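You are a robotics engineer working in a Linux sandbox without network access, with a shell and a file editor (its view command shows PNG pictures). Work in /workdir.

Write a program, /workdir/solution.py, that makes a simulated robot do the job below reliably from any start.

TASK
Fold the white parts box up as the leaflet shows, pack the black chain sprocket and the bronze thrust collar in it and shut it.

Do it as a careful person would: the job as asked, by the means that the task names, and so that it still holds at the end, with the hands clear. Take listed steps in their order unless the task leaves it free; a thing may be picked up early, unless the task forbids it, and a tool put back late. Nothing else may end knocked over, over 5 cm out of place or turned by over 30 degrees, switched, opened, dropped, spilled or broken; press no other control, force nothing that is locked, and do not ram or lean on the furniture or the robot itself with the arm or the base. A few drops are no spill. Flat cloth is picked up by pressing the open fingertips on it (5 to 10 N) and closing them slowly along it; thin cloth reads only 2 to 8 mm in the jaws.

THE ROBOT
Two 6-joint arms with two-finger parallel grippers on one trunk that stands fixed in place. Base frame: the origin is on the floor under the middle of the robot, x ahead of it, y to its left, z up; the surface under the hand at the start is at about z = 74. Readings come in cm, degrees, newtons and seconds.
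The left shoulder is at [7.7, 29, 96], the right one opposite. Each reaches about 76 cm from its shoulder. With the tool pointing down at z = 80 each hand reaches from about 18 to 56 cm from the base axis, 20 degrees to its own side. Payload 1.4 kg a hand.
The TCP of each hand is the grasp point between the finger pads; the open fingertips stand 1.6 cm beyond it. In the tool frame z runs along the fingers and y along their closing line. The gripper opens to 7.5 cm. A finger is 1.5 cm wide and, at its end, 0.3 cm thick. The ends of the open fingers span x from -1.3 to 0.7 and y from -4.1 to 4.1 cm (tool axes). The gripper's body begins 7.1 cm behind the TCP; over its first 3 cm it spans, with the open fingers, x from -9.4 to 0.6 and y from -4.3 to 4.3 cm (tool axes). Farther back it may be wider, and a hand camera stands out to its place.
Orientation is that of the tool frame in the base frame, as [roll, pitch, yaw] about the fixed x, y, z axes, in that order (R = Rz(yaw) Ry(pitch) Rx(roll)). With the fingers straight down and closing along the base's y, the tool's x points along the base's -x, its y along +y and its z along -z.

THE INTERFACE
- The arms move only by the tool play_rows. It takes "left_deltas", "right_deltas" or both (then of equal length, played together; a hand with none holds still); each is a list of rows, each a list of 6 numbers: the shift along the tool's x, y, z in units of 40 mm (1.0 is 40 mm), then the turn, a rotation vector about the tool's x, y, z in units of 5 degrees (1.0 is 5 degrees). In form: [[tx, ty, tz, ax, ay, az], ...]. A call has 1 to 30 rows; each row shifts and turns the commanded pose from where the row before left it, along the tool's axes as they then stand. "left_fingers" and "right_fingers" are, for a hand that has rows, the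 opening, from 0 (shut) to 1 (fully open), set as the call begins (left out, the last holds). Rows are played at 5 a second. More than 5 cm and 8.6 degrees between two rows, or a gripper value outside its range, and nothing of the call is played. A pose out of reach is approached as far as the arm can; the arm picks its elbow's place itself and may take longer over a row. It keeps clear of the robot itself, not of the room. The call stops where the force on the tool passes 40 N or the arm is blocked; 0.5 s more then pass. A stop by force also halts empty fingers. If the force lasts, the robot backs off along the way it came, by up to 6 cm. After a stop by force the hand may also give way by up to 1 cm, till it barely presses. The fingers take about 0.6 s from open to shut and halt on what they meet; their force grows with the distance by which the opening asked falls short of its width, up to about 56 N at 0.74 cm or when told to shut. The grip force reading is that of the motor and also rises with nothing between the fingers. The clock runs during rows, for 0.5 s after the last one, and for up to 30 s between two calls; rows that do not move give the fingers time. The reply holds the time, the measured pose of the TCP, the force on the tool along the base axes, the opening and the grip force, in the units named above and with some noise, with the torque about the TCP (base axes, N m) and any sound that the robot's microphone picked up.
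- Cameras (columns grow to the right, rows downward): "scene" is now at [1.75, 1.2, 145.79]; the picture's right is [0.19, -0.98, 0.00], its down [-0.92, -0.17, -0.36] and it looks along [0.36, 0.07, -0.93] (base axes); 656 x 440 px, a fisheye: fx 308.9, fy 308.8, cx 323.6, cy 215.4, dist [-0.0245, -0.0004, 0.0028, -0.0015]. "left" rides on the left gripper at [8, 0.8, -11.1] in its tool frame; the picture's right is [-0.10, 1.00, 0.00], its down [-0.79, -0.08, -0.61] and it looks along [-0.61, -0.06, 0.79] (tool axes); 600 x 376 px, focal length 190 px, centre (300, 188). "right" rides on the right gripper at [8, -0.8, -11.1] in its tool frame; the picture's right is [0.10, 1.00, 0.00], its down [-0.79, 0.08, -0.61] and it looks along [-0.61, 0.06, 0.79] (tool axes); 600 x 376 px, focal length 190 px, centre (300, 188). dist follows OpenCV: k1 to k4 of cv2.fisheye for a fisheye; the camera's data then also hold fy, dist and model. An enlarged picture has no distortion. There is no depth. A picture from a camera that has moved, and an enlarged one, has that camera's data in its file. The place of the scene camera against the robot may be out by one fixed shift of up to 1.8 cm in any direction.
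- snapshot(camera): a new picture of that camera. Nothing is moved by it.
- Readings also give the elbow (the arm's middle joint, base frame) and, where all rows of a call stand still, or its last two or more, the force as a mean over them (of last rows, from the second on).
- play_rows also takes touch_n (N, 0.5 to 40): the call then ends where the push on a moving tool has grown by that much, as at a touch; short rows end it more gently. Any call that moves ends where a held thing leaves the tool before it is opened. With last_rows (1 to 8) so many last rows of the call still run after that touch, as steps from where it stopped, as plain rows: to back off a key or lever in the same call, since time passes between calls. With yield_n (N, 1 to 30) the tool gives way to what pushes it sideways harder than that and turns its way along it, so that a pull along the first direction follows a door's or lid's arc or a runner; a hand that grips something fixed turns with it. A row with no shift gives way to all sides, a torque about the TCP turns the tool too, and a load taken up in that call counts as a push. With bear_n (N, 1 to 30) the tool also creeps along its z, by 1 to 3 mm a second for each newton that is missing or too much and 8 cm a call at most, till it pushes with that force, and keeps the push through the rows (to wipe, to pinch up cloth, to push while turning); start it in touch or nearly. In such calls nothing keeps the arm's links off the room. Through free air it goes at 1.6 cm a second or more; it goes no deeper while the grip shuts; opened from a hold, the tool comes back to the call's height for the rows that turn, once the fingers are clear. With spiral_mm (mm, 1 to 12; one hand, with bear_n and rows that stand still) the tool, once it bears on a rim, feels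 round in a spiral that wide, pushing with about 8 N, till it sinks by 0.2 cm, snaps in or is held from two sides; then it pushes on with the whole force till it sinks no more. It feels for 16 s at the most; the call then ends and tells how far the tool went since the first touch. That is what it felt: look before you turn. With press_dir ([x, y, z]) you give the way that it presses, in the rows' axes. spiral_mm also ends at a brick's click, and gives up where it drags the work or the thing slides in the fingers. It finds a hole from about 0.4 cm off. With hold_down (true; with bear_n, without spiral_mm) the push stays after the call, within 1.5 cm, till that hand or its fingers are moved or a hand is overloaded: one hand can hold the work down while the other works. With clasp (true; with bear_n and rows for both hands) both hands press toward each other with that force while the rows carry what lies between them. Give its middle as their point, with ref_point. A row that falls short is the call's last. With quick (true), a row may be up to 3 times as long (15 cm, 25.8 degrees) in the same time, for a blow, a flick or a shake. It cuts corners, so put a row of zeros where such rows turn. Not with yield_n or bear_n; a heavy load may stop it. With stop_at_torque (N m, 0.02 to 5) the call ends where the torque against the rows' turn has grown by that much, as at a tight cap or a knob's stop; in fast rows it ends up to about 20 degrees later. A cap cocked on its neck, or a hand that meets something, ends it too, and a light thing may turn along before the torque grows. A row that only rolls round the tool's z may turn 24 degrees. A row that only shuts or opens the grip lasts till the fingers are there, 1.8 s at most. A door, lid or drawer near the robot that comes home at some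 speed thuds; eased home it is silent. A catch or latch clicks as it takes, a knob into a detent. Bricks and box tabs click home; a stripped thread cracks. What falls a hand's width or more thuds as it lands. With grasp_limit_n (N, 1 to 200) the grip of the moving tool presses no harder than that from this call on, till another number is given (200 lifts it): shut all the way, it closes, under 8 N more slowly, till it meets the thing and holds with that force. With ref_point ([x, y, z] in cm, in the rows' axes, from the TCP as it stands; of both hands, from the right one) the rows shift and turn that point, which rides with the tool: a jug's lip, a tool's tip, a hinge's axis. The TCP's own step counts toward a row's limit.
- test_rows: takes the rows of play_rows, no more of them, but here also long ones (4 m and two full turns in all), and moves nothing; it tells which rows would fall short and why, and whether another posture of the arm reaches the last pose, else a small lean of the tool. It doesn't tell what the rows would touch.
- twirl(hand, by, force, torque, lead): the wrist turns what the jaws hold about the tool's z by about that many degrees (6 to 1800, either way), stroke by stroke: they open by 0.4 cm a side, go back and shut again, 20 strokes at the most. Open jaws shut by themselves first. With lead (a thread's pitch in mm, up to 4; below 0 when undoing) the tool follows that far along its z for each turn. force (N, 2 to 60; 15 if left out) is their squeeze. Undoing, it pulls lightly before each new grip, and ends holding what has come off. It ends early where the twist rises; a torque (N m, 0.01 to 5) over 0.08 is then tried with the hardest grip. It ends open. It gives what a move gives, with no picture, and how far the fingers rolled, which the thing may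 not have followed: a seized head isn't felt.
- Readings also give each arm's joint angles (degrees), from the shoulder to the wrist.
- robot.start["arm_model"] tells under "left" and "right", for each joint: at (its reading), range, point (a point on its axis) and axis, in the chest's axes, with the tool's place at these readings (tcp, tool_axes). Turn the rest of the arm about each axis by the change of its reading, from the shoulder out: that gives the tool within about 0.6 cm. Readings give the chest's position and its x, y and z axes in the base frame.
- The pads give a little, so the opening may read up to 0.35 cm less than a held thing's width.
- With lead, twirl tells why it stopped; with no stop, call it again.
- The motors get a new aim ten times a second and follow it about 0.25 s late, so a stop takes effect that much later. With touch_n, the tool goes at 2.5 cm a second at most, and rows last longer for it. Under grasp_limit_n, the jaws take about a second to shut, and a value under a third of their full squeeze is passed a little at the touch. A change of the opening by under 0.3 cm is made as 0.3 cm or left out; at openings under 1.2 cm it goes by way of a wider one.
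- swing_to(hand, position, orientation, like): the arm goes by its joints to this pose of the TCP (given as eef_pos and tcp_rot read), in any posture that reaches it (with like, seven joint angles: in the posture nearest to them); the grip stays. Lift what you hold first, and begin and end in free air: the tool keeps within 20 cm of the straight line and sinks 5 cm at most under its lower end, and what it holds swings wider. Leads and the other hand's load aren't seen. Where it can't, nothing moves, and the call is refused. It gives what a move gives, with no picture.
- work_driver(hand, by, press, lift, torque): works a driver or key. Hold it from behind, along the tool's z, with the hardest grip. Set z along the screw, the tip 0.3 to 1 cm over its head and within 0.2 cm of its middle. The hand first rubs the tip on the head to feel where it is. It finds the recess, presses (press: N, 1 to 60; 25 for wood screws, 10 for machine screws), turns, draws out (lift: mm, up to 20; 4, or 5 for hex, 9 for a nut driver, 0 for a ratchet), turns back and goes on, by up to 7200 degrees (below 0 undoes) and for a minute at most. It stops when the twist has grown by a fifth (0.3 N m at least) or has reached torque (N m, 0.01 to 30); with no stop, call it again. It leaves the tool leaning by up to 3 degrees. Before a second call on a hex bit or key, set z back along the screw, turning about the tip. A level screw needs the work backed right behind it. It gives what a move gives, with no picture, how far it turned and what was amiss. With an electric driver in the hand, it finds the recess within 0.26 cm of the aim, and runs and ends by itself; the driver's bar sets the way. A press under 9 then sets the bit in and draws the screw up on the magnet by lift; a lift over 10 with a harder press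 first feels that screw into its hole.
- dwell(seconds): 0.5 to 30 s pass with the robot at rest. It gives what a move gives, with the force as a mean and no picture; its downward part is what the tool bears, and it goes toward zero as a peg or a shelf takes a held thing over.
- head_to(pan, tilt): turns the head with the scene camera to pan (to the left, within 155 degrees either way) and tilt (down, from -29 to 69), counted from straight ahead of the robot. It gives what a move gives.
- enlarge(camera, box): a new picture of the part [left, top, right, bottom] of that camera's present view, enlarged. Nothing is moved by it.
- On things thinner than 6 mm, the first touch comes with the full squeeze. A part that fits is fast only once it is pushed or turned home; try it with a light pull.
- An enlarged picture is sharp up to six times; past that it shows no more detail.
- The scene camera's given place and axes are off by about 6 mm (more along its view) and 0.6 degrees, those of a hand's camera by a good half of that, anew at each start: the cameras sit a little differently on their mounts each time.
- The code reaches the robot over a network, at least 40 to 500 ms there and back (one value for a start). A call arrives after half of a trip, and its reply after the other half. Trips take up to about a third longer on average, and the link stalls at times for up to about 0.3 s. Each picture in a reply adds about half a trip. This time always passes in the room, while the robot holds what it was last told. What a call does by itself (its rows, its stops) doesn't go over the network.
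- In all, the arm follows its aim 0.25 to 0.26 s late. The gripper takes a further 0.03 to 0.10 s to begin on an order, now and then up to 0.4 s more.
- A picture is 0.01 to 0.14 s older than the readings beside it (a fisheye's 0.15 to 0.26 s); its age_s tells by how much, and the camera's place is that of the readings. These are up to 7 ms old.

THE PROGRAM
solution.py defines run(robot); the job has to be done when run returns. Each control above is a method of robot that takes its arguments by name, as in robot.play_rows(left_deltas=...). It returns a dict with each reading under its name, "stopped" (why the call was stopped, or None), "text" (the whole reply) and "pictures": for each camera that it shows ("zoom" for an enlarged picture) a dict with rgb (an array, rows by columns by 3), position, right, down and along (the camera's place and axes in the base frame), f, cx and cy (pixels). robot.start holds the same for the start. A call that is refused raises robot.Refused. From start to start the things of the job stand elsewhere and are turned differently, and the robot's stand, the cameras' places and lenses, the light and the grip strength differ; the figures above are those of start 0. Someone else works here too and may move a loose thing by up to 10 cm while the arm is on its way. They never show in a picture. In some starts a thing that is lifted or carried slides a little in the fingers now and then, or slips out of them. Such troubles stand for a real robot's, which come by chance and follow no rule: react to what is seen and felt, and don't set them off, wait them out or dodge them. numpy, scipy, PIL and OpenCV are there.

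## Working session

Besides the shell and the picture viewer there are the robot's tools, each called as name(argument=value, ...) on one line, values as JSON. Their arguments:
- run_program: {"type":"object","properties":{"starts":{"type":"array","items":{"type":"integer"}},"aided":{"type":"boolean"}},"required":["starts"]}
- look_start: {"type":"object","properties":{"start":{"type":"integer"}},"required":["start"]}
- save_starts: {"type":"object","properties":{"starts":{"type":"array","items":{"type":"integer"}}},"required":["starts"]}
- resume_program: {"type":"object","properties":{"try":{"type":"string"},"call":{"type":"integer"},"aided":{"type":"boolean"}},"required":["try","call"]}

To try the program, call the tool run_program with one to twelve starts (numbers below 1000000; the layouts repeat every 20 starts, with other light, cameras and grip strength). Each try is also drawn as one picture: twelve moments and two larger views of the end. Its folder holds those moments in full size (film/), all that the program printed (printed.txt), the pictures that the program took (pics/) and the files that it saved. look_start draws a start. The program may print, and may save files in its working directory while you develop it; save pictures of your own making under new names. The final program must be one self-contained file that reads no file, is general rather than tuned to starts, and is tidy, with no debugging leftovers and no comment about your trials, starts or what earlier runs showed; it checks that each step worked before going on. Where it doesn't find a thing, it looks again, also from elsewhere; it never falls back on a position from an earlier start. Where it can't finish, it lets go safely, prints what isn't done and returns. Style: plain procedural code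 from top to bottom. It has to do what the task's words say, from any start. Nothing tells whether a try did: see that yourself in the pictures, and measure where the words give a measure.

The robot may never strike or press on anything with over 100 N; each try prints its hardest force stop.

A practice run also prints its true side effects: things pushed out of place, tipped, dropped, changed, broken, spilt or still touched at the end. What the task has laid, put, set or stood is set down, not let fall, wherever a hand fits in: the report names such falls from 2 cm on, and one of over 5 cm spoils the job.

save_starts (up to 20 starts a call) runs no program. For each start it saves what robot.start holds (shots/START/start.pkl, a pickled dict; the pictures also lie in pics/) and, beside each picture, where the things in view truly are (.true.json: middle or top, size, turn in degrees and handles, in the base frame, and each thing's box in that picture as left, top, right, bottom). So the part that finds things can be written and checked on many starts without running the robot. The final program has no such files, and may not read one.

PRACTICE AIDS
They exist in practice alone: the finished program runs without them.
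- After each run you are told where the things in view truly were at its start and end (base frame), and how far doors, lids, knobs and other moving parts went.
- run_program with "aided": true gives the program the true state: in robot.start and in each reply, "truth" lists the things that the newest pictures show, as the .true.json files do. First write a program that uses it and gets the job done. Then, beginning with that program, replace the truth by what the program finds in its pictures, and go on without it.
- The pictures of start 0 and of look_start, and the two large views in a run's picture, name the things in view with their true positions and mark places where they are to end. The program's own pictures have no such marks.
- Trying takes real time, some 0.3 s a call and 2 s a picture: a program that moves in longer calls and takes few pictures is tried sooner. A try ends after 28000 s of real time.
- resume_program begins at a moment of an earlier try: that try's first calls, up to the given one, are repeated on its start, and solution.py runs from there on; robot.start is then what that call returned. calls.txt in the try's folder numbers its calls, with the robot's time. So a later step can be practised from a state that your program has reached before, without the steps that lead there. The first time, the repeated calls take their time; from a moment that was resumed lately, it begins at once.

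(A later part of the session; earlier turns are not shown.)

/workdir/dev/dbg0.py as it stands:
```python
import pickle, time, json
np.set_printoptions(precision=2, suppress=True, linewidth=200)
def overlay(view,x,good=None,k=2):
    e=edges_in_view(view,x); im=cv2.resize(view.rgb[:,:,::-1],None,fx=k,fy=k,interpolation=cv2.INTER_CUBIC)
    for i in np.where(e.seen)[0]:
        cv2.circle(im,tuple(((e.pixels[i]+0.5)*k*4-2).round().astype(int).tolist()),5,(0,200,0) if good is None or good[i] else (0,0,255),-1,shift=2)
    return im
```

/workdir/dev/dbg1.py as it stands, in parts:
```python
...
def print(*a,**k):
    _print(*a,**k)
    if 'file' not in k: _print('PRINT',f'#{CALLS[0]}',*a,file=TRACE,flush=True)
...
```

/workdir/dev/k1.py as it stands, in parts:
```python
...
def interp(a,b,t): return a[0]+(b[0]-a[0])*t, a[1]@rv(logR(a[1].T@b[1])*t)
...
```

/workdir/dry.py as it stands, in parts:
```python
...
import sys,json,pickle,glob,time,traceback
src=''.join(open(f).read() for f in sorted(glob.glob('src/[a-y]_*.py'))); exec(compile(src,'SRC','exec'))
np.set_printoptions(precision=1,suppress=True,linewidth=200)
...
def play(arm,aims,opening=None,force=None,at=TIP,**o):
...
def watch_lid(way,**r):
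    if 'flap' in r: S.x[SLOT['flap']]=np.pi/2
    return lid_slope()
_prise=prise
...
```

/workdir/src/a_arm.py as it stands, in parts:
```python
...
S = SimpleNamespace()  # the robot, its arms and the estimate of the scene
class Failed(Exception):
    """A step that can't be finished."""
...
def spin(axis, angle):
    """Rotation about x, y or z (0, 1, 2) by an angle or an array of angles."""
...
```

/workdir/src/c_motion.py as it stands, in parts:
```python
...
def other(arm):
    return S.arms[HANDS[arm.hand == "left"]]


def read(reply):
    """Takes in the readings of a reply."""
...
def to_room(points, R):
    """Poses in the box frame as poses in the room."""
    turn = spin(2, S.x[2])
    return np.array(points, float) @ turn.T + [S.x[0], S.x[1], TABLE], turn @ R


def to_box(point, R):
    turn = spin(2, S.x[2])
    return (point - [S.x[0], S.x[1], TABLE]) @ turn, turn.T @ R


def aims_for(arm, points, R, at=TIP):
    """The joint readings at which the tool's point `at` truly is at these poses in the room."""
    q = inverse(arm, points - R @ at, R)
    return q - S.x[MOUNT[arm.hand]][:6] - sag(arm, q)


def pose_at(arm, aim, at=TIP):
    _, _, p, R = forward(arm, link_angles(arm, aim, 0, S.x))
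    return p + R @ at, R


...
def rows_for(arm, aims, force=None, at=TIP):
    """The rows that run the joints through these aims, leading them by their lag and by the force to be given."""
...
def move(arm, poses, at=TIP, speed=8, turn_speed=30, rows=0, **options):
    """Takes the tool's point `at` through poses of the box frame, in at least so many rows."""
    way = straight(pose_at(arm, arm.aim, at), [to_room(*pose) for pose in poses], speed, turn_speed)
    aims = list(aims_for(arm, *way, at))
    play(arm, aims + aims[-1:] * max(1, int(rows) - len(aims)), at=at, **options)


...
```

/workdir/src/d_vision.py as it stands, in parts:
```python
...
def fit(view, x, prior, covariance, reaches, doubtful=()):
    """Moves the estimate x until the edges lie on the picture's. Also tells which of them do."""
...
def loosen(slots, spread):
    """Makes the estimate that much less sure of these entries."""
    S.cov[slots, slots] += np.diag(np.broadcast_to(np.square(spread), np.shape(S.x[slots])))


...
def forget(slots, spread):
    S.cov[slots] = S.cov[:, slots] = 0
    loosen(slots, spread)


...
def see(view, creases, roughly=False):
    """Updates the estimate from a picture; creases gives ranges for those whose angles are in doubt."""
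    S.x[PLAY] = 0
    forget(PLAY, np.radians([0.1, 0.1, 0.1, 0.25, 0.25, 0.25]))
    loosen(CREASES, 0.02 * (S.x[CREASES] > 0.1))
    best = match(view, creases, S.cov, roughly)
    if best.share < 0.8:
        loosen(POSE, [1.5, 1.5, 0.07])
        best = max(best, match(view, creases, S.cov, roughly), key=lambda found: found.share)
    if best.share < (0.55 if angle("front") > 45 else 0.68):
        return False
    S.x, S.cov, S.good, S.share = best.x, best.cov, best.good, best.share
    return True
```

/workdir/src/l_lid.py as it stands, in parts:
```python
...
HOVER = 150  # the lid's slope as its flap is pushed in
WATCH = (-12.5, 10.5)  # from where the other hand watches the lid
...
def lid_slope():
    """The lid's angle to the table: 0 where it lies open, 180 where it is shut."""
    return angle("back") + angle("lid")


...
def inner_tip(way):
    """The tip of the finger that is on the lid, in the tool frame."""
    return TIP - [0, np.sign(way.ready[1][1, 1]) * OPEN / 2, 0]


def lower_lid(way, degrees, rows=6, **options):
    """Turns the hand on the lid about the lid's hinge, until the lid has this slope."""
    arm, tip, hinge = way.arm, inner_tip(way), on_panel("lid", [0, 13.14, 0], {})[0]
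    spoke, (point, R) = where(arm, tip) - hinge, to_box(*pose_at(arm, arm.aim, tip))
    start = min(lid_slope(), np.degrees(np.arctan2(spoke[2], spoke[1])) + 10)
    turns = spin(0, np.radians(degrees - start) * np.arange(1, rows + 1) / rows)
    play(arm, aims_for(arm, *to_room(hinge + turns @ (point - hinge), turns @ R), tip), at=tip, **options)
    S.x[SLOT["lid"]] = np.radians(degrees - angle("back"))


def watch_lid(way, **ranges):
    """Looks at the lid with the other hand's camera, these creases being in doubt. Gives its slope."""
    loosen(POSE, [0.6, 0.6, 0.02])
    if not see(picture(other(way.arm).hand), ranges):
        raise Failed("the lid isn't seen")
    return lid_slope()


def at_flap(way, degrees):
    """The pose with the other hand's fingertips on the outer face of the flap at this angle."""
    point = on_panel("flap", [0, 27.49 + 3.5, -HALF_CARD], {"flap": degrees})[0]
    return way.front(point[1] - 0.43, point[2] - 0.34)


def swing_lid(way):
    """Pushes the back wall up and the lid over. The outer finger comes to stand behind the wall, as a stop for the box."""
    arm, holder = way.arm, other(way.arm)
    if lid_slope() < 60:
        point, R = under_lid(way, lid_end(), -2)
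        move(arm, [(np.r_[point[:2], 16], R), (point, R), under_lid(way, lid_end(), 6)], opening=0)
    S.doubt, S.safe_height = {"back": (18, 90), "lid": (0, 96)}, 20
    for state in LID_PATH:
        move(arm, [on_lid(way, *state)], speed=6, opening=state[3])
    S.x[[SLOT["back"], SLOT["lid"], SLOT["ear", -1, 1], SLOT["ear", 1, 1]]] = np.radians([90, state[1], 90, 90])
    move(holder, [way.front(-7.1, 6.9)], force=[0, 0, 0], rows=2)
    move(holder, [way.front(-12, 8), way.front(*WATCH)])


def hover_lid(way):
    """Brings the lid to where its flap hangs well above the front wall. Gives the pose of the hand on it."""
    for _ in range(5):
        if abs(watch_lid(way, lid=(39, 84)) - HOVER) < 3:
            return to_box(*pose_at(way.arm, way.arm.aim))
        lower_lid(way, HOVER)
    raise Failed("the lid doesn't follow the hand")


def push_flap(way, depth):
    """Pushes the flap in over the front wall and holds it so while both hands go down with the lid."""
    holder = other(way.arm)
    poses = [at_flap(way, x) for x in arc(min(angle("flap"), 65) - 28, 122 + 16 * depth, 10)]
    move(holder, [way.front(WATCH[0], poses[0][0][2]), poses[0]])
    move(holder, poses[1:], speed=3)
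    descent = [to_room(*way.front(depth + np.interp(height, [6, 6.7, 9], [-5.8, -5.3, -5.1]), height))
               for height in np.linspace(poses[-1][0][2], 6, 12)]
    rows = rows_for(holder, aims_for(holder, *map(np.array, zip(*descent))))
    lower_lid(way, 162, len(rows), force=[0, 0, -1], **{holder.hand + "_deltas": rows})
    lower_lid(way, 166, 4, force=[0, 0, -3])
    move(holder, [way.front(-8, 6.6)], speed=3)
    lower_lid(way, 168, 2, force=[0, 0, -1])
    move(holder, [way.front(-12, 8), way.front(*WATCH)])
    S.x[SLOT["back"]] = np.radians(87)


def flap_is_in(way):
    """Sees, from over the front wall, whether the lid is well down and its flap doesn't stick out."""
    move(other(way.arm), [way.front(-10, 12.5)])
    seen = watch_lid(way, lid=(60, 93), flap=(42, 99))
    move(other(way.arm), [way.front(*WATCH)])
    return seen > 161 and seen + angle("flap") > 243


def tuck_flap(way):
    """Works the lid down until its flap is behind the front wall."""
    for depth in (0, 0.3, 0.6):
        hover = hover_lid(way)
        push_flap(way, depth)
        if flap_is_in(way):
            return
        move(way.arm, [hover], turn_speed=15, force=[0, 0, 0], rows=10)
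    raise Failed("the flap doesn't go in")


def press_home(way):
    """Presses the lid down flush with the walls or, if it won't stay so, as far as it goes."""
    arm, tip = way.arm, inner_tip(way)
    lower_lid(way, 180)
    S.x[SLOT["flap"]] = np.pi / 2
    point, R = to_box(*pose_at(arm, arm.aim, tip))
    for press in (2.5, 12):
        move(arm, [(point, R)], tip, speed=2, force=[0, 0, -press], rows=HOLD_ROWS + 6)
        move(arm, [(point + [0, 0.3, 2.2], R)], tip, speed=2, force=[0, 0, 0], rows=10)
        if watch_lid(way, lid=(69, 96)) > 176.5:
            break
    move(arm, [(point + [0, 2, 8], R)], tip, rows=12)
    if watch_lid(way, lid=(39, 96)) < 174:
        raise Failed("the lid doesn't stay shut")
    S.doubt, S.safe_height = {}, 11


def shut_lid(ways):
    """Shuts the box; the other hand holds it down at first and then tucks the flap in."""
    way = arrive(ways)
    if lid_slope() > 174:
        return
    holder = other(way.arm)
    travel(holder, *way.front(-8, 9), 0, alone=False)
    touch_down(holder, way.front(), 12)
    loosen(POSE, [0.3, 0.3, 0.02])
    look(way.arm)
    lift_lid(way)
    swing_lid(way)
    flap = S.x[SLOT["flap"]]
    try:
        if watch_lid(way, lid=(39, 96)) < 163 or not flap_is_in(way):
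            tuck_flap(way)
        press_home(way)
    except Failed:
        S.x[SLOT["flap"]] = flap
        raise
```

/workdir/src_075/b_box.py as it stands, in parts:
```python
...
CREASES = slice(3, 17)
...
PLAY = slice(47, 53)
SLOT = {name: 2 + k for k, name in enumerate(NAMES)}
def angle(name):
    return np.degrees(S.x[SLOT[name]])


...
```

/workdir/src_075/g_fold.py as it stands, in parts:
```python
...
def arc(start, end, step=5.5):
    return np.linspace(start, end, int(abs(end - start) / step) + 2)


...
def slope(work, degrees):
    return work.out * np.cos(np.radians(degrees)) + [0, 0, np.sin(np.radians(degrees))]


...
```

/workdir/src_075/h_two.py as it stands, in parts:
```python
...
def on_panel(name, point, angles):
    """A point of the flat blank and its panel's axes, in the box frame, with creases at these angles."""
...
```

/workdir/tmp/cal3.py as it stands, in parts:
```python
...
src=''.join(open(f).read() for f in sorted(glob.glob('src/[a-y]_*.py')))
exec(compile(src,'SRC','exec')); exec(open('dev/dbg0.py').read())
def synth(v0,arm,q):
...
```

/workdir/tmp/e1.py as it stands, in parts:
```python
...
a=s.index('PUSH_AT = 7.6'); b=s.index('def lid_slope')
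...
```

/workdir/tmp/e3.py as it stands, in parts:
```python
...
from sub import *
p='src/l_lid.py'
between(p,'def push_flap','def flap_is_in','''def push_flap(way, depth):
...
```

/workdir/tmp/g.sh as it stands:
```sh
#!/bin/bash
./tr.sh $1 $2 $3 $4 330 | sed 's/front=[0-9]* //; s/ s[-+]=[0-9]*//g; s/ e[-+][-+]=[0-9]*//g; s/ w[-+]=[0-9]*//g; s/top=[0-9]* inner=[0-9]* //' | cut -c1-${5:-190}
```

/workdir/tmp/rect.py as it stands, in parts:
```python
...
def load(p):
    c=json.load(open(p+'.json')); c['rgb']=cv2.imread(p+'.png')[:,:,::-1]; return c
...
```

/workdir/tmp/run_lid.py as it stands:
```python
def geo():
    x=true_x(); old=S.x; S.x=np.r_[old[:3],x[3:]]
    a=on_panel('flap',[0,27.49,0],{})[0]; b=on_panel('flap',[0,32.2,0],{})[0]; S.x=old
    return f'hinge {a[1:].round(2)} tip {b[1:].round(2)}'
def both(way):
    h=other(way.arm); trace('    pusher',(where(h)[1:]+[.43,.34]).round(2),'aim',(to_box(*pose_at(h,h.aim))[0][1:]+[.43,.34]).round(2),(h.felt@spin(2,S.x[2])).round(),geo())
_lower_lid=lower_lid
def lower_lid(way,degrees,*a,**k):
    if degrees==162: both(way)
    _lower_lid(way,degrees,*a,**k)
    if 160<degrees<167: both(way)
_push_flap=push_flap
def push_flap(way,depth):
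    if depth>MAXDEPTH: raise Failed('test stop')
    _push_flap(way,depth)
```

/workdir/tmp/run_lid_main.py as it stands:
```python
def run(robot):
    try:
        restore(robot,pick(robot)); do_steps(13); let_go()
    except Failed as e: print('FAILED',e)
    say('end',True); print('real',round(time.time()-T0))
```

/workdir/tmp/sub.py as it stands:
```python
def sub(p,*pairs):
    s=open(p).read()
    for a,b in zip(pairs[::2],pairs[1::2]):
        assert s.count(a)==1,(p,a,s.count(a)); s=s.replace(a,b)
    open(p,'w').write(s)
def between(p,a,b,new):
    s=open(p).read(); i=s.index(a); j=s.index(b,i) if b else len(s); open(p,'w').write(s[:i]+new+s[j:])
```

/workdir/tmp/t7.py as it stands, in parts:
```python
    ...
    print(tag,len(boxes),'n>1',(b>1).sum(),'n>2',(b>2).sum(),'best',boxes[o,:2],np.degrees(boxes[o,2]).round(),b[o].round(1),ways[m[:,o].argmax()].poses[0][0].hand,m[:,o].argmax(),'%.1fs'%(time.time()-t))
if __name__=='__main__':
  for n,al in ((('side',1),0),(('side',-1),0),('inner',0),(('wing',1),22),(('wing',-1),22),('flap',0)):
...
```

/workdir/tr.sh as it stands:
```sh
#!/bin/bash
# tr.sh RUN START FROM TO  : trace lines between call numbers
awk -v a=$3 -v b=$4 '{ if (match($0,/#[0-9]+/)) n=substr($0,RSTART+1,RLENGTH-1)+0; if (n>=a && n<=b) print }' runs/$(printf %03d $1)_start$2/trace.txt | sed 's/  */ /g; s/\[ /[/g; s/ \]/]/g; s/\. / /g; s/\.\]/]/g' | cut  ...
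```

View /workdir/tmp/a.png

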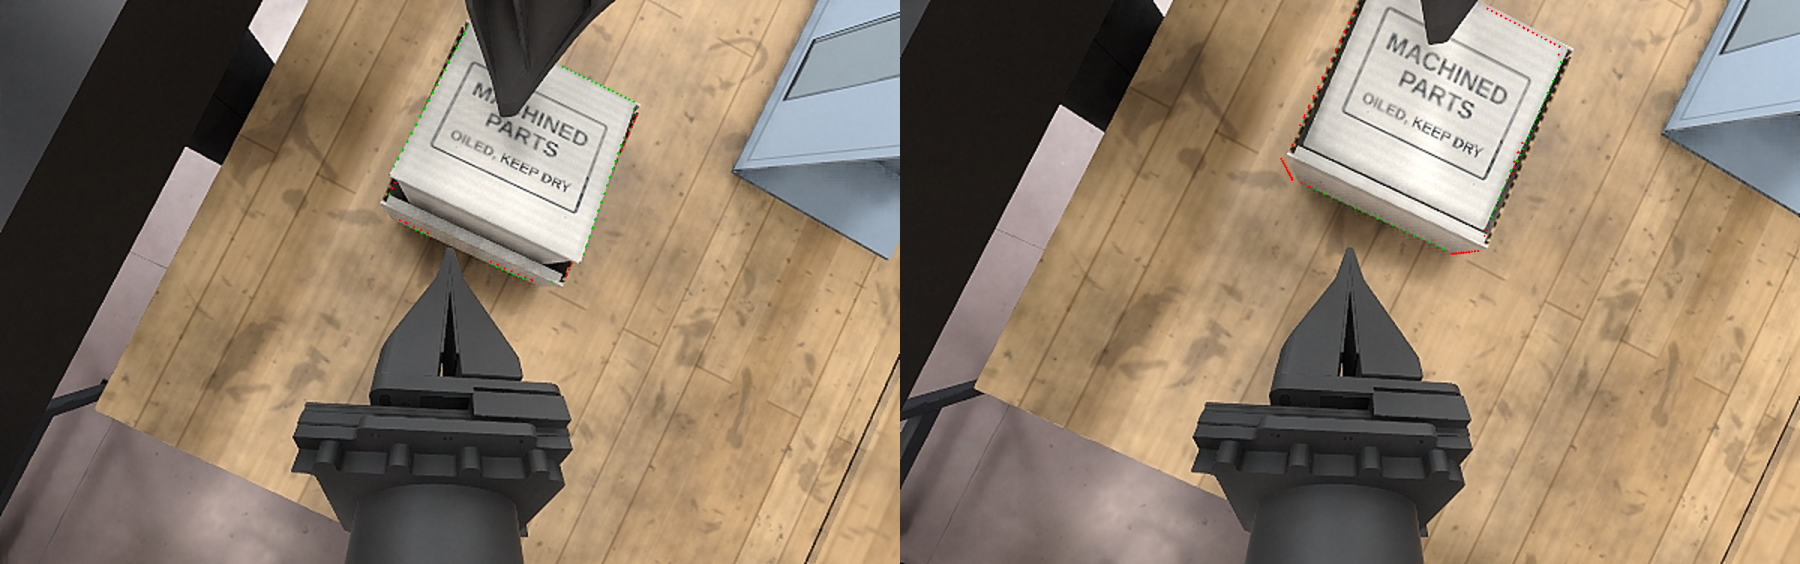

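```bash
cd /workdir; export OMP_NUM_THREADS=1; cat > tmp/v6.py <<'EOF'
import sys,json,pickle,glob,time
src=''.join(open(f).read() for f in sorted(glob.glob('src/[a-y]_*.py')))
exec(compile(src,'SRC','exec')); exec(open('dev/dbg0.py').read())
LOOKS=[]
for f in sorted(glob.glob('runs/0[78][0-9]_start*/log.pkl')):
    if int(f[5:8])<76: continue
    arms,LOG,edge=pickle.load(open(f,'rb'))
    for k,(v,x0,c0,cr,xt,ro) in enumerate(LOG):
        if v.name!='scene' and np.degrees(xt[SLOT['back']]+xt[SLOT['lid']])>140 and 'lid' in cr and 'back' not in cr: LOOKS.append((f[5:8]+':'+f.split('start')[1].split('/')[0]+':'+str(k),arms,edge,v,x0,c0,cr,xt))
def prep(L):
    tag,S.arms,S.table_edge,v,x0,c0,cr,xt=L
    S.x,S.cov=x0.copy(),c0.copy(); return tag,v,cr,xt
def rep(xt,ok):
    d=np.degrees(S.x-xt); return f"{S.share if ok else 0:.2f} {d[SLOT['back']]+d[SLOT['lid']]:5.1f} {d[SLOT['flap']]:4.0f}"
if __name__=='__main__':
  for L in LOOKS:
    tag,v,cr,xt=prep(L); t=np.degrees(xt); sl=t[SLOT['back']]+t[SLOT['lid']]
    if sl<165: continue
    cr={'lid':(60,96)}; out=[]
    for var in range(3):
        prep(L); S.x[SLOT['flap']]=xt[SLOT['flap']]
        if var>=1: S.x[[SLOT[n] for n in ('front','top','inner',('side',1),('side',-1))]]=np.radians([90,85,95,90,90]); 
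        if var>=2:
            for n in ('front','top','inner',('side',1),('side',-1)): S.cov[SLOT[n]]=S.cov[:,SLOT[n]]=0; S.cov[SLOT[n],SLOT[n]]=1e-6
        ok=see(v,cr); out.append(rep(xt,ok))
    print(tag,f"slope {sl:.0f} flap {t[SLOT['flap']]:.0f}",' | '.join(out))
EOF
python3 tmp/v6.py
```

```text
076:11:77 slope 176 flap 90 0.61   0.6   -0 | 0.73   0.4   -0 | 0.73   0.4   -0
076:11:79 slope 182 flap 86 0.73  -0.6   -0 | 0.81  -2.2   -0 | 0.57  -1.5   -0
076:11:80 slope 182 flap 86 0.65  -2.0   -0 | 0.75  -1.7    0 | 0.69  -1.5    0
076:18:91 slope 173 flap 57 0.94  -0.6   -1 | 0.96  -0.6   -1 | 0.96  -0.6   -1
076:19:66 slope 172 flap 58 0.82  -0.3    0 | 0.88   0.1    0 | 0.88   0.1    0
076:25:62 slope 174 flap 52 0.69  -0.3   -1 | 0.77  -0.3   -0 | 0.77  -0.3   -0
076:27:63 slope 173 flap 92 0.80  -0.1   -0 | 0.72  -0.2   -0 | 0.72  -0.2   -0
076:27:65 slope 182 flap 86 0.89  -0.8    0 | 0.82  -1.9   -0 | 0.00  -1.9    0
076:27:66 slope 182 flap 86 0.85  -0.4   -0 | 0.83   0.3   -0 | 0.61  -1.1   -0
076:30:81 slope 172 flap 56 0.80  -0.3    0 | 0.82  -0.3    0 | 0.82  -0.3    0
076:30:84 slope 173 flap 50 0.81  -0.2    0 | 0.82  -0.2    0 | 0.81  -0.2    1
076:30:87 slope 174 flap 49 0.80  -0.2    1 | 0.77  -0.2    1 | 0.77  -0.2    1
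077:25:17 slope 165 flap 94 0.68  -0.8    0 | 0.68  -0.8    0 | 0.68  -0.8    0
077:25:18 slope 165 flap 94 0.69  -0.7    0 | 0.69  -0.7    0 | 0.69  -0.7    0
077:25:19 slope 165 flap 94 0.69  -0.6    0 | 0.69  -0.6    0 | 0.69  -0.6    0
077:25:20 slope 165 flap 94 0.64  -0.6   -0 | 0.64  -0.6   -0 | 0.64  -0.6   -0
078:25:5 slope 172 flap 57 0.88  -0.3   -0 | 0.89  -0.6    0 | 0.88  -0.6    0
080:25:5 slope 170 flap 93 0.79  -0.6    0 | 0.78  -0.5    0 | 0.80  -0.5    0
080:25:6 slope 183 flap 85 0.00  -2.6    0 | 0.00  -2.6    0 | 0.00  -2.6    0
```

```bash
cd /workdir; export OMP_NUM_THREADS=1; cat > tmp/v7.py <<'EOF'
exec(open('tmp/v6.py').read().split("if __name__")[0])
ims=[]
for L in LOOKS:
    if L[0] not in('080:25:6','076:27:65','076:11:79'): continue
    res=[]
    for du,dv in product((-.6,0,.6),repeat=2):
        tag,v,cr,xt=prep(L); S.x[PLAY]=0; forget(PLAY,np.radians([0.1,0.1,0.1,0.25,0.25,0.25])); loosen(CREASES,0.02*(S.x[CREASES]>0.1))
        S.x[:2]+=du,dv; S.cov[0,0]=min(S.cov[0,0],.49) if 0 else S.cov[0,0]
        x=fit(v,S.x,S.x,S.cov,(3,2))[0]; x,c,seen,good=fit(v,x,S.x,S.cov,(3,2,2)); res.append((good.sum()/seen.sum(),x,good))
    print(tag,S.cov[0,0],[round(r[0],2) for r in res]); sh,x,good=max(res,key=lambda r:r[0]); print((x-xt)[:3],np.degrees(x-xt)[3:17].round())
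    im=overlay(v,x,good,4); ims.append(im[0:760,880:1680])
cv2.imwrite('tmp/a.png',cv2.resize(np.hstack(ims),None,fx=.75,fy=.75,interpolation=cv2.INTER_AREA))
EOF
python3 tmp/v7.py
```

```text
076:11:79 0.4967302874539366 [np.float64(0.6), np.float64(0.55), np.float64(0.52), np.float64(0.68), np.float64(0.74), np.float64(0.36), np.float64(0.69), np.float64(0.68), np.float64(0.22)]
[0.49 1.64 0.06] [ 3. -1. -0.  0. -3.  4.  2.  2. -0. -0. -1.  1. -0. -0.]
076:27:65 0.4015340346717981 [np.float64(0.76), np.float64(0.59), np.float64(0.59), np.float64(0.43), np.float64(0.73), np.float64(0.72), np.float64(0.75), np.float64(0.54), np.float64(0.21)]
[0.51 0.77 0.04] [ 2. -2.  2. -1. -0.  4. -2.  2.  0. -0.  0.  0.  0.  0.]
080:25:6 0.3986934801381789 [np.float64(0.5), np.float64(0.5), np.float64(0.27), np.float64(0.4), np.float64(0.56), np.float64(0.21), np.float64(0.54), np.float64(0.54), np.float64(0.33)]
[ 1.81 -2.38 -0.03] [ -2. -14.  10.  -2.  -1.   5.   2.   2.   0.   0.  -2.  -1.  -0.   0.]
```

View /workdir/tmp/a.png

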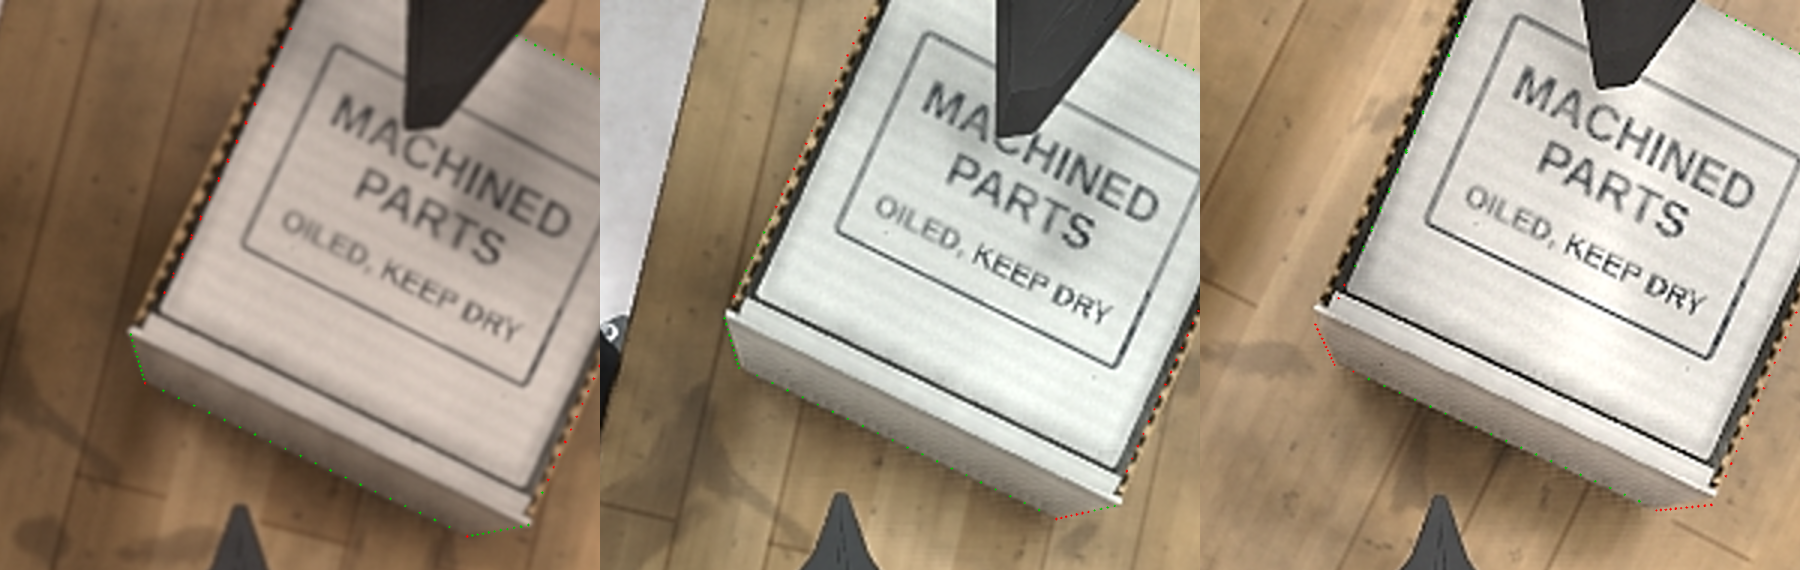

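```bash
cd /workdir; export OMP_NUM_THREADS=1; cat > tmp/e4.py <<'EOF'
import sys; sys.path.insert(0,'tmp')
from sub import *
p='src/l_lid.py'
between(p,'def hover_lid','def press_home','''def hover_lid(way):
    """Brings the lid to where its flap hangs well above the front wall. Tells whether it did, or stays down."""
    for tries in range(6):
        seen = watch_lid(way, lid=(45, 93), flap=(45, 96))
        if abs(seen - HOVER) < 3 or seen > 158 and (tries > 1 or way.pushed):
            return seen < 158
        lower_lid(way, HOVER)
    raise Failed("the lid doesn't follow the hand")


def push_flap(way, depth):
    """Pushes the flap in over the front wall and holds it so while both hands go down with the lid. Then they leave it."""
    arm, holder = way.arm, other(way.arm)
    hover = to_box(*pose_at(arm, arm.aim))
    poses = [at_flap(way, x) for x in arc(min(angle("flap"), 65) - 28, 120 + 16 * depth, 10)]
    move(holder, [way.front(WATCH[0], poses[0][0][2]), poses[0]])
    move(holder, poses[1:], speed=3)
    descent = [to_room(*way.front(depth + np.interp(height, [6, 6.7, 9], [-5.9, -5.4, -5.2]), height))
               for height in np.linspace(poses[-1][0][2], 6, 12)]
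    rows = rows_for(holder, aims_for(holder, *map(np.array, zip(*descent))))
    lower_lid(way, 162, len(rows), force=[0, 0, -1], **{holder.hand + "_deltas": rows})
    lower_lid(way, 166, 4, force=[0, 0, -3])
    move(holder, [way.front(-8, 6.6), way.front(-12, 8), way.front(*WATCH)], speed=5)
    lower_lid(way, 169, 3)
    move(arm, [hover], turn_speed=15, force=[0, 0, 0], rows=12)
    S.x[SLOT["back"]] = np.radians(87)


def tuck_flap(way):
    """Works the flap in behind the front wall. Once it is there, it keeps the lid from rising."""
    for depth in (0, 0.3, 0.6, None):
        if not hover_lid(way):
            return
        if depth is None:
            raise Failed("the flap doesn't go in")
        push_flap(way, depth)


''')
sub(p,'(tries > 1 or way.pushed)','tries > 0','''        if watch_lid(way, lid=(39, 96)) < 163 or not flap_is_in(way):
            tuck_flap(way)
''','''        tuck_flap(way)
''','spoke[1])) + 10)','spoke[1])) + 7)')
sub('src/d_vision.py','''    if best.share < (0.55 if angle("front") > 45 else 0.68):
''','''    shut = best.x[SLOT["back"]] + best.x[SLOT["lid"]] > np.radians(175)
    if best.share < (0.3 if shut else 0.55 if angle("front") > 45 else 0.68):  # a folded box shows fewer clean edges
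''')
sub('dry.py',"""    if 'flap' in r: S.x[SLOT['flap']]=np.pi/2
    return lid_slope()""","""    return lid_slope()+(20 if getattr(S,'tucked',0) and lid_slope()<158 else 0)
_push_flap=push_flap
def push_flap(*a): _push_flap(*a); S.tucked=1""")
EOF
python3 tmp/e4.py; python3 dry.py 5 | tail -2; (python3 ck.py 76:25:13 76:19:13 76:30:13 76:18:13 76:11:13 76:27:13 2>/dev/null; echo "RETRY=False; AIDED=False; MAXDEPTH=0.4"; cat tmp/run_lid.py tmp/run_lid_main.py) | ./b.sh
```

```text
  TIGHT push_flap 12 r arms/room/joint/table [ 7.3  4.2 28.9  6.1] {'flap': -0.6}
838s 359 shut_lid lid l cpu 0.1
```

```bash
cd /workdir; export OMP_NUM_THREADS=1; cat > tmp/e5.py <<'EOF'
import sys; sys.path.insert(0,'tmp')
from sub import *
p='src/l_lid.py'
between(p,'def lower_lid','def watch_lid','''def turn_lid(way, degrees, rows=6, **options):
    """Turns the hand on the lid about the lid's hinge, to this slope."""
    arm, tip, hinge = way.arm, inner_tip(way), on_panel("lid", [0, 13.14, 0], {})[0]
    point, R = to_box(*pose_at(arm, arm.aim, tip))
    turns = spin(0, np.radians(degrees - way.slope) * np.arange(1, rows + 1) / rows)
    play(arm, aims_for(arm, *to_room(hinge + turns @ (point - hinge), turns @ R), tip), at=tip, **options)
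    way.slope, S.x[SLOT["lid"]] = degrees, np.radians(degrees - angle("back"))


''')
between(p,'def hover_lid','def press_home','''def push_flap(way, depth):
    """Pushes the flap in over the front wall and holds it so while both hands go down with the lid, then lets go."""
    holder = other(way.arm)
    poses = [at_flap(way, x) for x in arc(min(angle("flap"), 65) - 28, 120 + 16 * depth, 10)]
    move(holder, [way.front(WATCH[0], poses[0][0][2]), poses[0]])
    move(holder, poses[1:], speed=3)
    descent = [to_room(*way.front(depth + np.interp(height, [6, 6.7, 9], [-5.9, -5.4, -5.2]), height))
               for height in np.linspace(poses[-1][0][2], 6, 12)]
    rows = rows_for(holder, aims_for(holder, *map(np.array, zip(*descent))))
    turn_lid(way, 162, len(rows), force=[0, 0, -1], **{holder.hand + "_deltas": rows})
    turn_lid(way, 166, 4, force=[0, 0, -3])
    move(holder, [way.front(-8, 6.6), way.front(-12, 8), way.front(*WATCH)], speed=5)
    turn_lid(way, 169, 3)
    turn_lid(way, HOVER, 10, force=[0, 0, 0])
    S.x[SLOT["back"]] = np.radians(87)


def tuck_flap(way):
    """Works the flap in behind the front wall. Once it is there, the lid no longer rises with the hand."""
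    depths = [0, 0.3, 0.6]
    for _ in range(12):
        seen = watch_lid(way, lid=(45, 93), flap=(45, 96))
        if seen > 161:
            return
        way.slope = seen
        if abs(seen - HOVER) > 3:
            turn_lid(way, HOVER)
        elif depths:
            push_flap(way, depths.pop(0))
        else:
            break
    raise Failed("the flap doesn't go in")


''')
sub(p,'lower_lid(way, 180)','turn_lid(way, 181, 10)','''    S.x[[SLOT["back"], SLOT["lid"], SLOT["ear", -1, 1]''','''    way.slope = HOVER
    S.x[[SLOT["back"], SLOT["lid"], SLOT["ear", -1, 1]''')
EOF
python3 tmp/e5.py; sed -i 's/lower_lid/turn_lid/g' tmp/run_lid.py; python3 dry.py 5 | tail -2; (python3 ck.py 76:25:13 76:19:13 76:30:13 76:18:13 76:11:13 76:27:13 2>/dev/null; echo "RETRY=False; AIDED=False; MAXDEPTH=0.4"; cat tmp/run_lid.py tmp/run_lid_main.py) | ./b.sh
```

```text
  TIGHT push_flap 11 r arms/room/joint/table [ 7.3  4.2 28.9  6.1] {'flap': -0.6}
834s 357 shut_lid lid l cpu 0.1
```

resume_program(try="076_start25", call=486, aided=true)

```text
start 25: the program ran to its end; ended at 1142 s after 46 calls; force stops 0; side effects: none; picture: runs/081_start25/film.png
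truly, at the start (base frame, cm): white parts box middle [38.7, 28.9, 74.1], turned 0.0 degrees; black chain sprocket middle [41.0, 1.5, 74.8], turned -163.0 degrees; white parts box inside top [38.7, 29.0, 74.3], turned 0.0 degrees; bronze thrust collar middle [30.7, -0.3, 74.8], turned 179.0 degrees; white parts box left side middle [28.3, 28.9, 74.1], turned to -0.0 degrees (shut 90.0, open 0.0); white parts box left back ear middle [28.3, 39.1, 74.1], turned to 0.0 degrees (shut 90.0, open 0.0); white parts box back wall middle [38.7, 39.3, 74.1], turned to -0.0 degrees (shut 90.0, open 0.0); white parts box left front ear middle [28.3, 18.6, 74.1], turned to -0.0 degrees (shut 90.0, open 0.0); white parts box left lid wing middle [29.4, 49.5, 74.1], turned to 0.0 degrees (shut 90.0, open 0.0); white parts box front wall middle [38.7, 18.4, 74.1], turned to -0.0 degrees (shut 90.0, open 0.0); white parts box lid middle [38.7, 49.2, 74.1], turned to 0.0 degrees (shut 90.0, open 0.0); white parts box wall top middle [38.6, 15.3, 74.1], turned to -0.0 degrees (shut 90.0, open 0.0); white parts box right side middle [49.1, 28.8, 74.1], turned to -0.0 degrees (shut 90.0, open 0.0); white parts box right back ear middle [49.1, 39.1, 74.1], turned to 0.0 degrees (shut 90.0, open 0.0); white parts box inner wall middle [38.6, 12.3, 74.1], turned to -0.0 degrees (shut 90.0, open 0.0); white parts box right front ear middle [49.1, 18.6, 74.1], turned to -0.0 degrees (shut 90.0, open 0.0)
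truly, at the end (base frame, cm): white parts box middle [38.8, 1.6, 74.1], turned 2.0 degrees; black chain sprocket middle [36.1, 0.5, 75.1], turned -123.0 degrees; white parts box inside top [38.8, 1.8, 74.3], turned 2.0 degrees; bronze thrust collar middle [41.6, -1.4, 75.1], turned -141.0 degrees; white parts box left back ear middle [33.9, 8.8, 76.9], turned to 89.5 degrees (shut 90.0, open 0.0); white parts box back wall middle [38.6, 9.4, 76.9], turned to 87.7 degrees (shut 90.0, open 0.0); white parts box wall top middle [39.0, -5.7, 79.7], turned to 88.6 degrees (shut 90.0, open 0.0); white parts box front wall middle [39.0, -6.1, 76.9], turned to 89.5 degrees (shut 90.0, open 0.0); white parts box right back ear middle [43.4, 9.1, 76.9], turned to 89.5 degrees (shut 90.0, open 0.0); white parts box inner wall middle [39.0, -5.3, 76.9], turned to 90.6 degrees (shut 90.0, open 0.0); white parts box lid flap middle [39.0, -4.9, 77.2], turned to 87.0 degrees (shut 90.0, open 0.0); white parts box lid middle [38.8, 2.3, 79.6], turned to 92.8 degrees (shut 90.0, open 0.0); white parts box left lid wing middle [31.7, 1.8, 77.5], turned to 92.4 degrees (shut 90.0, open 0.0); white parts box left side middle [31.2, 1.4, 76.9], turned to 89.7 degrees (shut 90.0, open 0.0); box leaflet middle [69.4, 34.4, 87.3], turned -91.0 degrees
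truly, parts that move: white parts box left side turns from 90 (shut) to 0 (open) degrees: -0 at the start, -0 to 90 on the way, 89.7 at the end; white parts box left back ear turns from 90 (shut) to 0 (open) degrees: 0 at the start, 0 to 90.1 on the way, 89.5 at the end; white parts box back wall turns from 90 (shut) to 0 (open) degrees: -0 at the start, -0 to 90.5 on the way, 87.7 at the end; white parts box left front ear turns from 90 (shut) to 0 (open) degrees: -0 at the start, -0 to -0 on the way, -0 at the end; white parts box left lid wing turns from 90 (shut) to 0 (open) degrees: 0 at the start, 0 to 93.1 on the way, 92.4 at the end; white parts box front wall turns from 90 (shut) to 0 (open) degrees: -0 at the start, -0 to 90.5 on the way, 89.5 at the end; white parts box lid turns from 90 (shut) to 0 (open) degrees: 0 at the start, -0.3 to 92.8 on the way, 92.8 at the end; white parts box wall top turns from 90 (shut) to 0 (open) degrees: -0 at the start, -0 to 88.6 on the way, 88.6 at the end
1142 #532 end front=90 top=89 inner=91 back=88 lid=93 flap=87 s-=90 w-=92 e-+=90 e++=90 B[38.8, 1.6, 74.1],2,0
real 196
```

```bash
cd /workdir; bash tmp/g.sh 81 25 511 562 175
```

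```text
 look 3 #511 r ok=True 98/0.80 dpose [1.6 -2.4] -2.7 {'front': -2.7, 'top': -13.9, 'inner': 9.9, 'back': -2.2, 'lid': 2.1} 4.9s back=90 lid=57 flap=56 B[38.8, 1.8, 74.1],2,0
#512 push_flap:4 r [-1.2 -8.2 13.3] d [-0.1 0.2 0] F [-2 -2 -0] op 0.00 g 43 back=90 lid=57 flap=56 B[38.8, 1.7, 74.1],2,0
#513 push_flap:5 r [-1.2 -5 9.5] d [0.3 -0.5 0.2] F [-2 -4 2] op 0.00 g 43 back=84 lid=66 flap=108 B[38.8, 1.7, 74.1],2,0
 pusher [-4.49 10.15] aim [-5.47 6.34] [-2 -4 2] hinge [-4.34 12.61] tip [-5.28 8]
#514 turn_lid:5 l [-1.5 2 7.8] d [0.2 -0.1 0.4] F [-1 2 -1] op 7.49 g 0 back=86 lid=76 flap=107 B[38.8, 1.7, 74.1],2,0
 pusher [-5.78 6.72] aim [-5.47 6.34] [0 -0 4] hinge [-5.62 10.06] tip [-5.74 5.35]
#515 turn_lid:5 l [-1.5 1.9 7.4] d [0.2 -0.1 0.4] F [-3 4 4] op 7.49 g 0 back=87 lid=81 flap=110 B[38.8, 1.7, 74.1],2,0
 pusher [-5.81 6.73] aim [-5.47 6.34] [1 0 4] hinge [-6.04 8.76] tip [-5.39 4.1]
#516 push_flap:11 r [-1.2 -12.5 10.5] d [-0.1 -0.2 -0.3] F [-0 1 -2] op 0.00 g 42 back=87 lid=82 flap=93 B[38.8, 1.7, 74.1],2,0
#517 turn_lid:5 l [-1.4 1.7 7.1] d [0.1 -0.2 0.1] F [-3 1 2] op 7.49 g 0 back=87 lid=86 flap=92 B[38.8, 1.7, 74.1],2,0
#518 turn_lid:5 l [-1.4 2.5 9] d [-0.3 -0 -0.1] F [0 -1 3] op 7.49 g 0 back=87 lid=86 flap=92 B[38.7, 1.7, 74.1],2,0
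 look 4 #519 r ok=True 111/0.75 dpose [1.7 -2.4] -2.8 {'front': -2.6, 'top': -13.9, 'inner': 10.0, 'flap': -22.0, 'w-': 2.4} 4.8s back=87 lid=86 flap=92 B[38.7, 1.7, 74.1],2,0
== 1108 #519 tuck_flap lid l back=87 lid=86 flap=92 B[38.7, 1.7, 74.1],2,0
#520 turn_lid:5 l [-1.4 1.6 5.8] d [0.2 -0.8 0.8] F [-3 2 1] op 7.49 g 0 back=88 lid=91 flap=88 B[38.8, 1.6, 74.1],2,0
#521 press_home:7 l [-1.3 1.6 5.8] d [0.1 -0.8 0.7] F [-2 0 4] op 7.49 g 0 back=88 lid=93 flap=87 B[38.8, 1.6, 74.1],2,0
#522 press_home:8 l [-1.3 1.9 8] d [-0.3 0.1 -0] F [-1 -0 -3] op 7.49 g 0 back=88 lid=93 flap=87 B[38.8, 1.6, 74.1],2,0
 look 5 #523 r ok=True 66/0.55 dpose [1.7 -2.4] -3.1 {'front': -2.6, 'top': -13.9, 'inner': 10.0, 'back': -2.4, 'flap': 2.7, 'w-': 2.4} 0.3s back=88 lid=93 flap=87 B[38.8, 1.6
#524 press_home:11 l [-1.3 3.6 13.8] d [0.1 0.1 0.3] F [0 -1 -1] op 7.49 g 0 back=88 lid=93 flap=87 B[38.8, 1.6, 74.1],2,0
 look 6 #525 r ok=True 65/0.51 dpose [1.4 -2.4] -3.3 {'front': -2.5, 'top': -13.9, 'inner': 10.0, 'back': -2.8, 'lid': -2.5, 'flap': 2.6, 'w-': 2.4} 0.5s back=88 lid=93 flap=8
== 1129 #525 press_home lid l back=88 lid=93 flap=87 B[38.8, 1.6, 74.1],2,0
== 1129 #525 shut_lid back=88 lid=93 flap=87 B[38.8, 1.6, 74.1],2,0
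== 1129 #525 CHECKPOINT 14 back=88 lid=93 flap=87 B[38.8, 1.6, 74.1],2,0
#526 park:3 l [-8.9 34.5 23.8] d [-0.3 0.3 -0.1] F [0 -1 -3] op 7.49 g 0 back=88 lid=93 flap=87 B[38.8, 1.6, 74.1],2,0
#528 let_go:10 r [-0.9 -12.3 10.5] d [0.2 -0.4 0.1] F [2 1 -2] op 2.50 g 0 back=88 lid=93 flap=87 B[38.8, 1.6, 74.1],2,0
#529 let_go:11 r [-0.8 -12.6 10.9] d [-0.1 -0.3 -0.2] F [-1 -0 -3] op 2.50 g 0 back=88 lid=93 flap=87 B[38.8, 1.6, 74.1],2,0
#530 rise:5 r [-0.8 -12.6 12] d [-0.1 -0.3 -0.4] F [0 1 -1] op 2.50 g 0 back=88 lid=93 flap=87 B[38.8, 1.6, 74.1],2,0
#531 park:3 r [-8.6 -34.5 23.6] d [-0.3 -0.2 -0.2] F [-4 2 -2] op 2.50 g 0 back=88 lid=93 flap=87 B[38.8, 1.6, 74.1],2,0
== 1142 #532 let_go back=88 lid=93 flap=87 B[38.8, 1.6, 74.1],2,0
== 1142 #532 end back=88 lid=93 flap=87 B[38.8, 1.6, 74.1],2,0
PRINT #532 1142 #532 end back=88 lid=93 flap=87 B[38.8, 1.6, 74.1],2,0
PRINT #532 real 196
```

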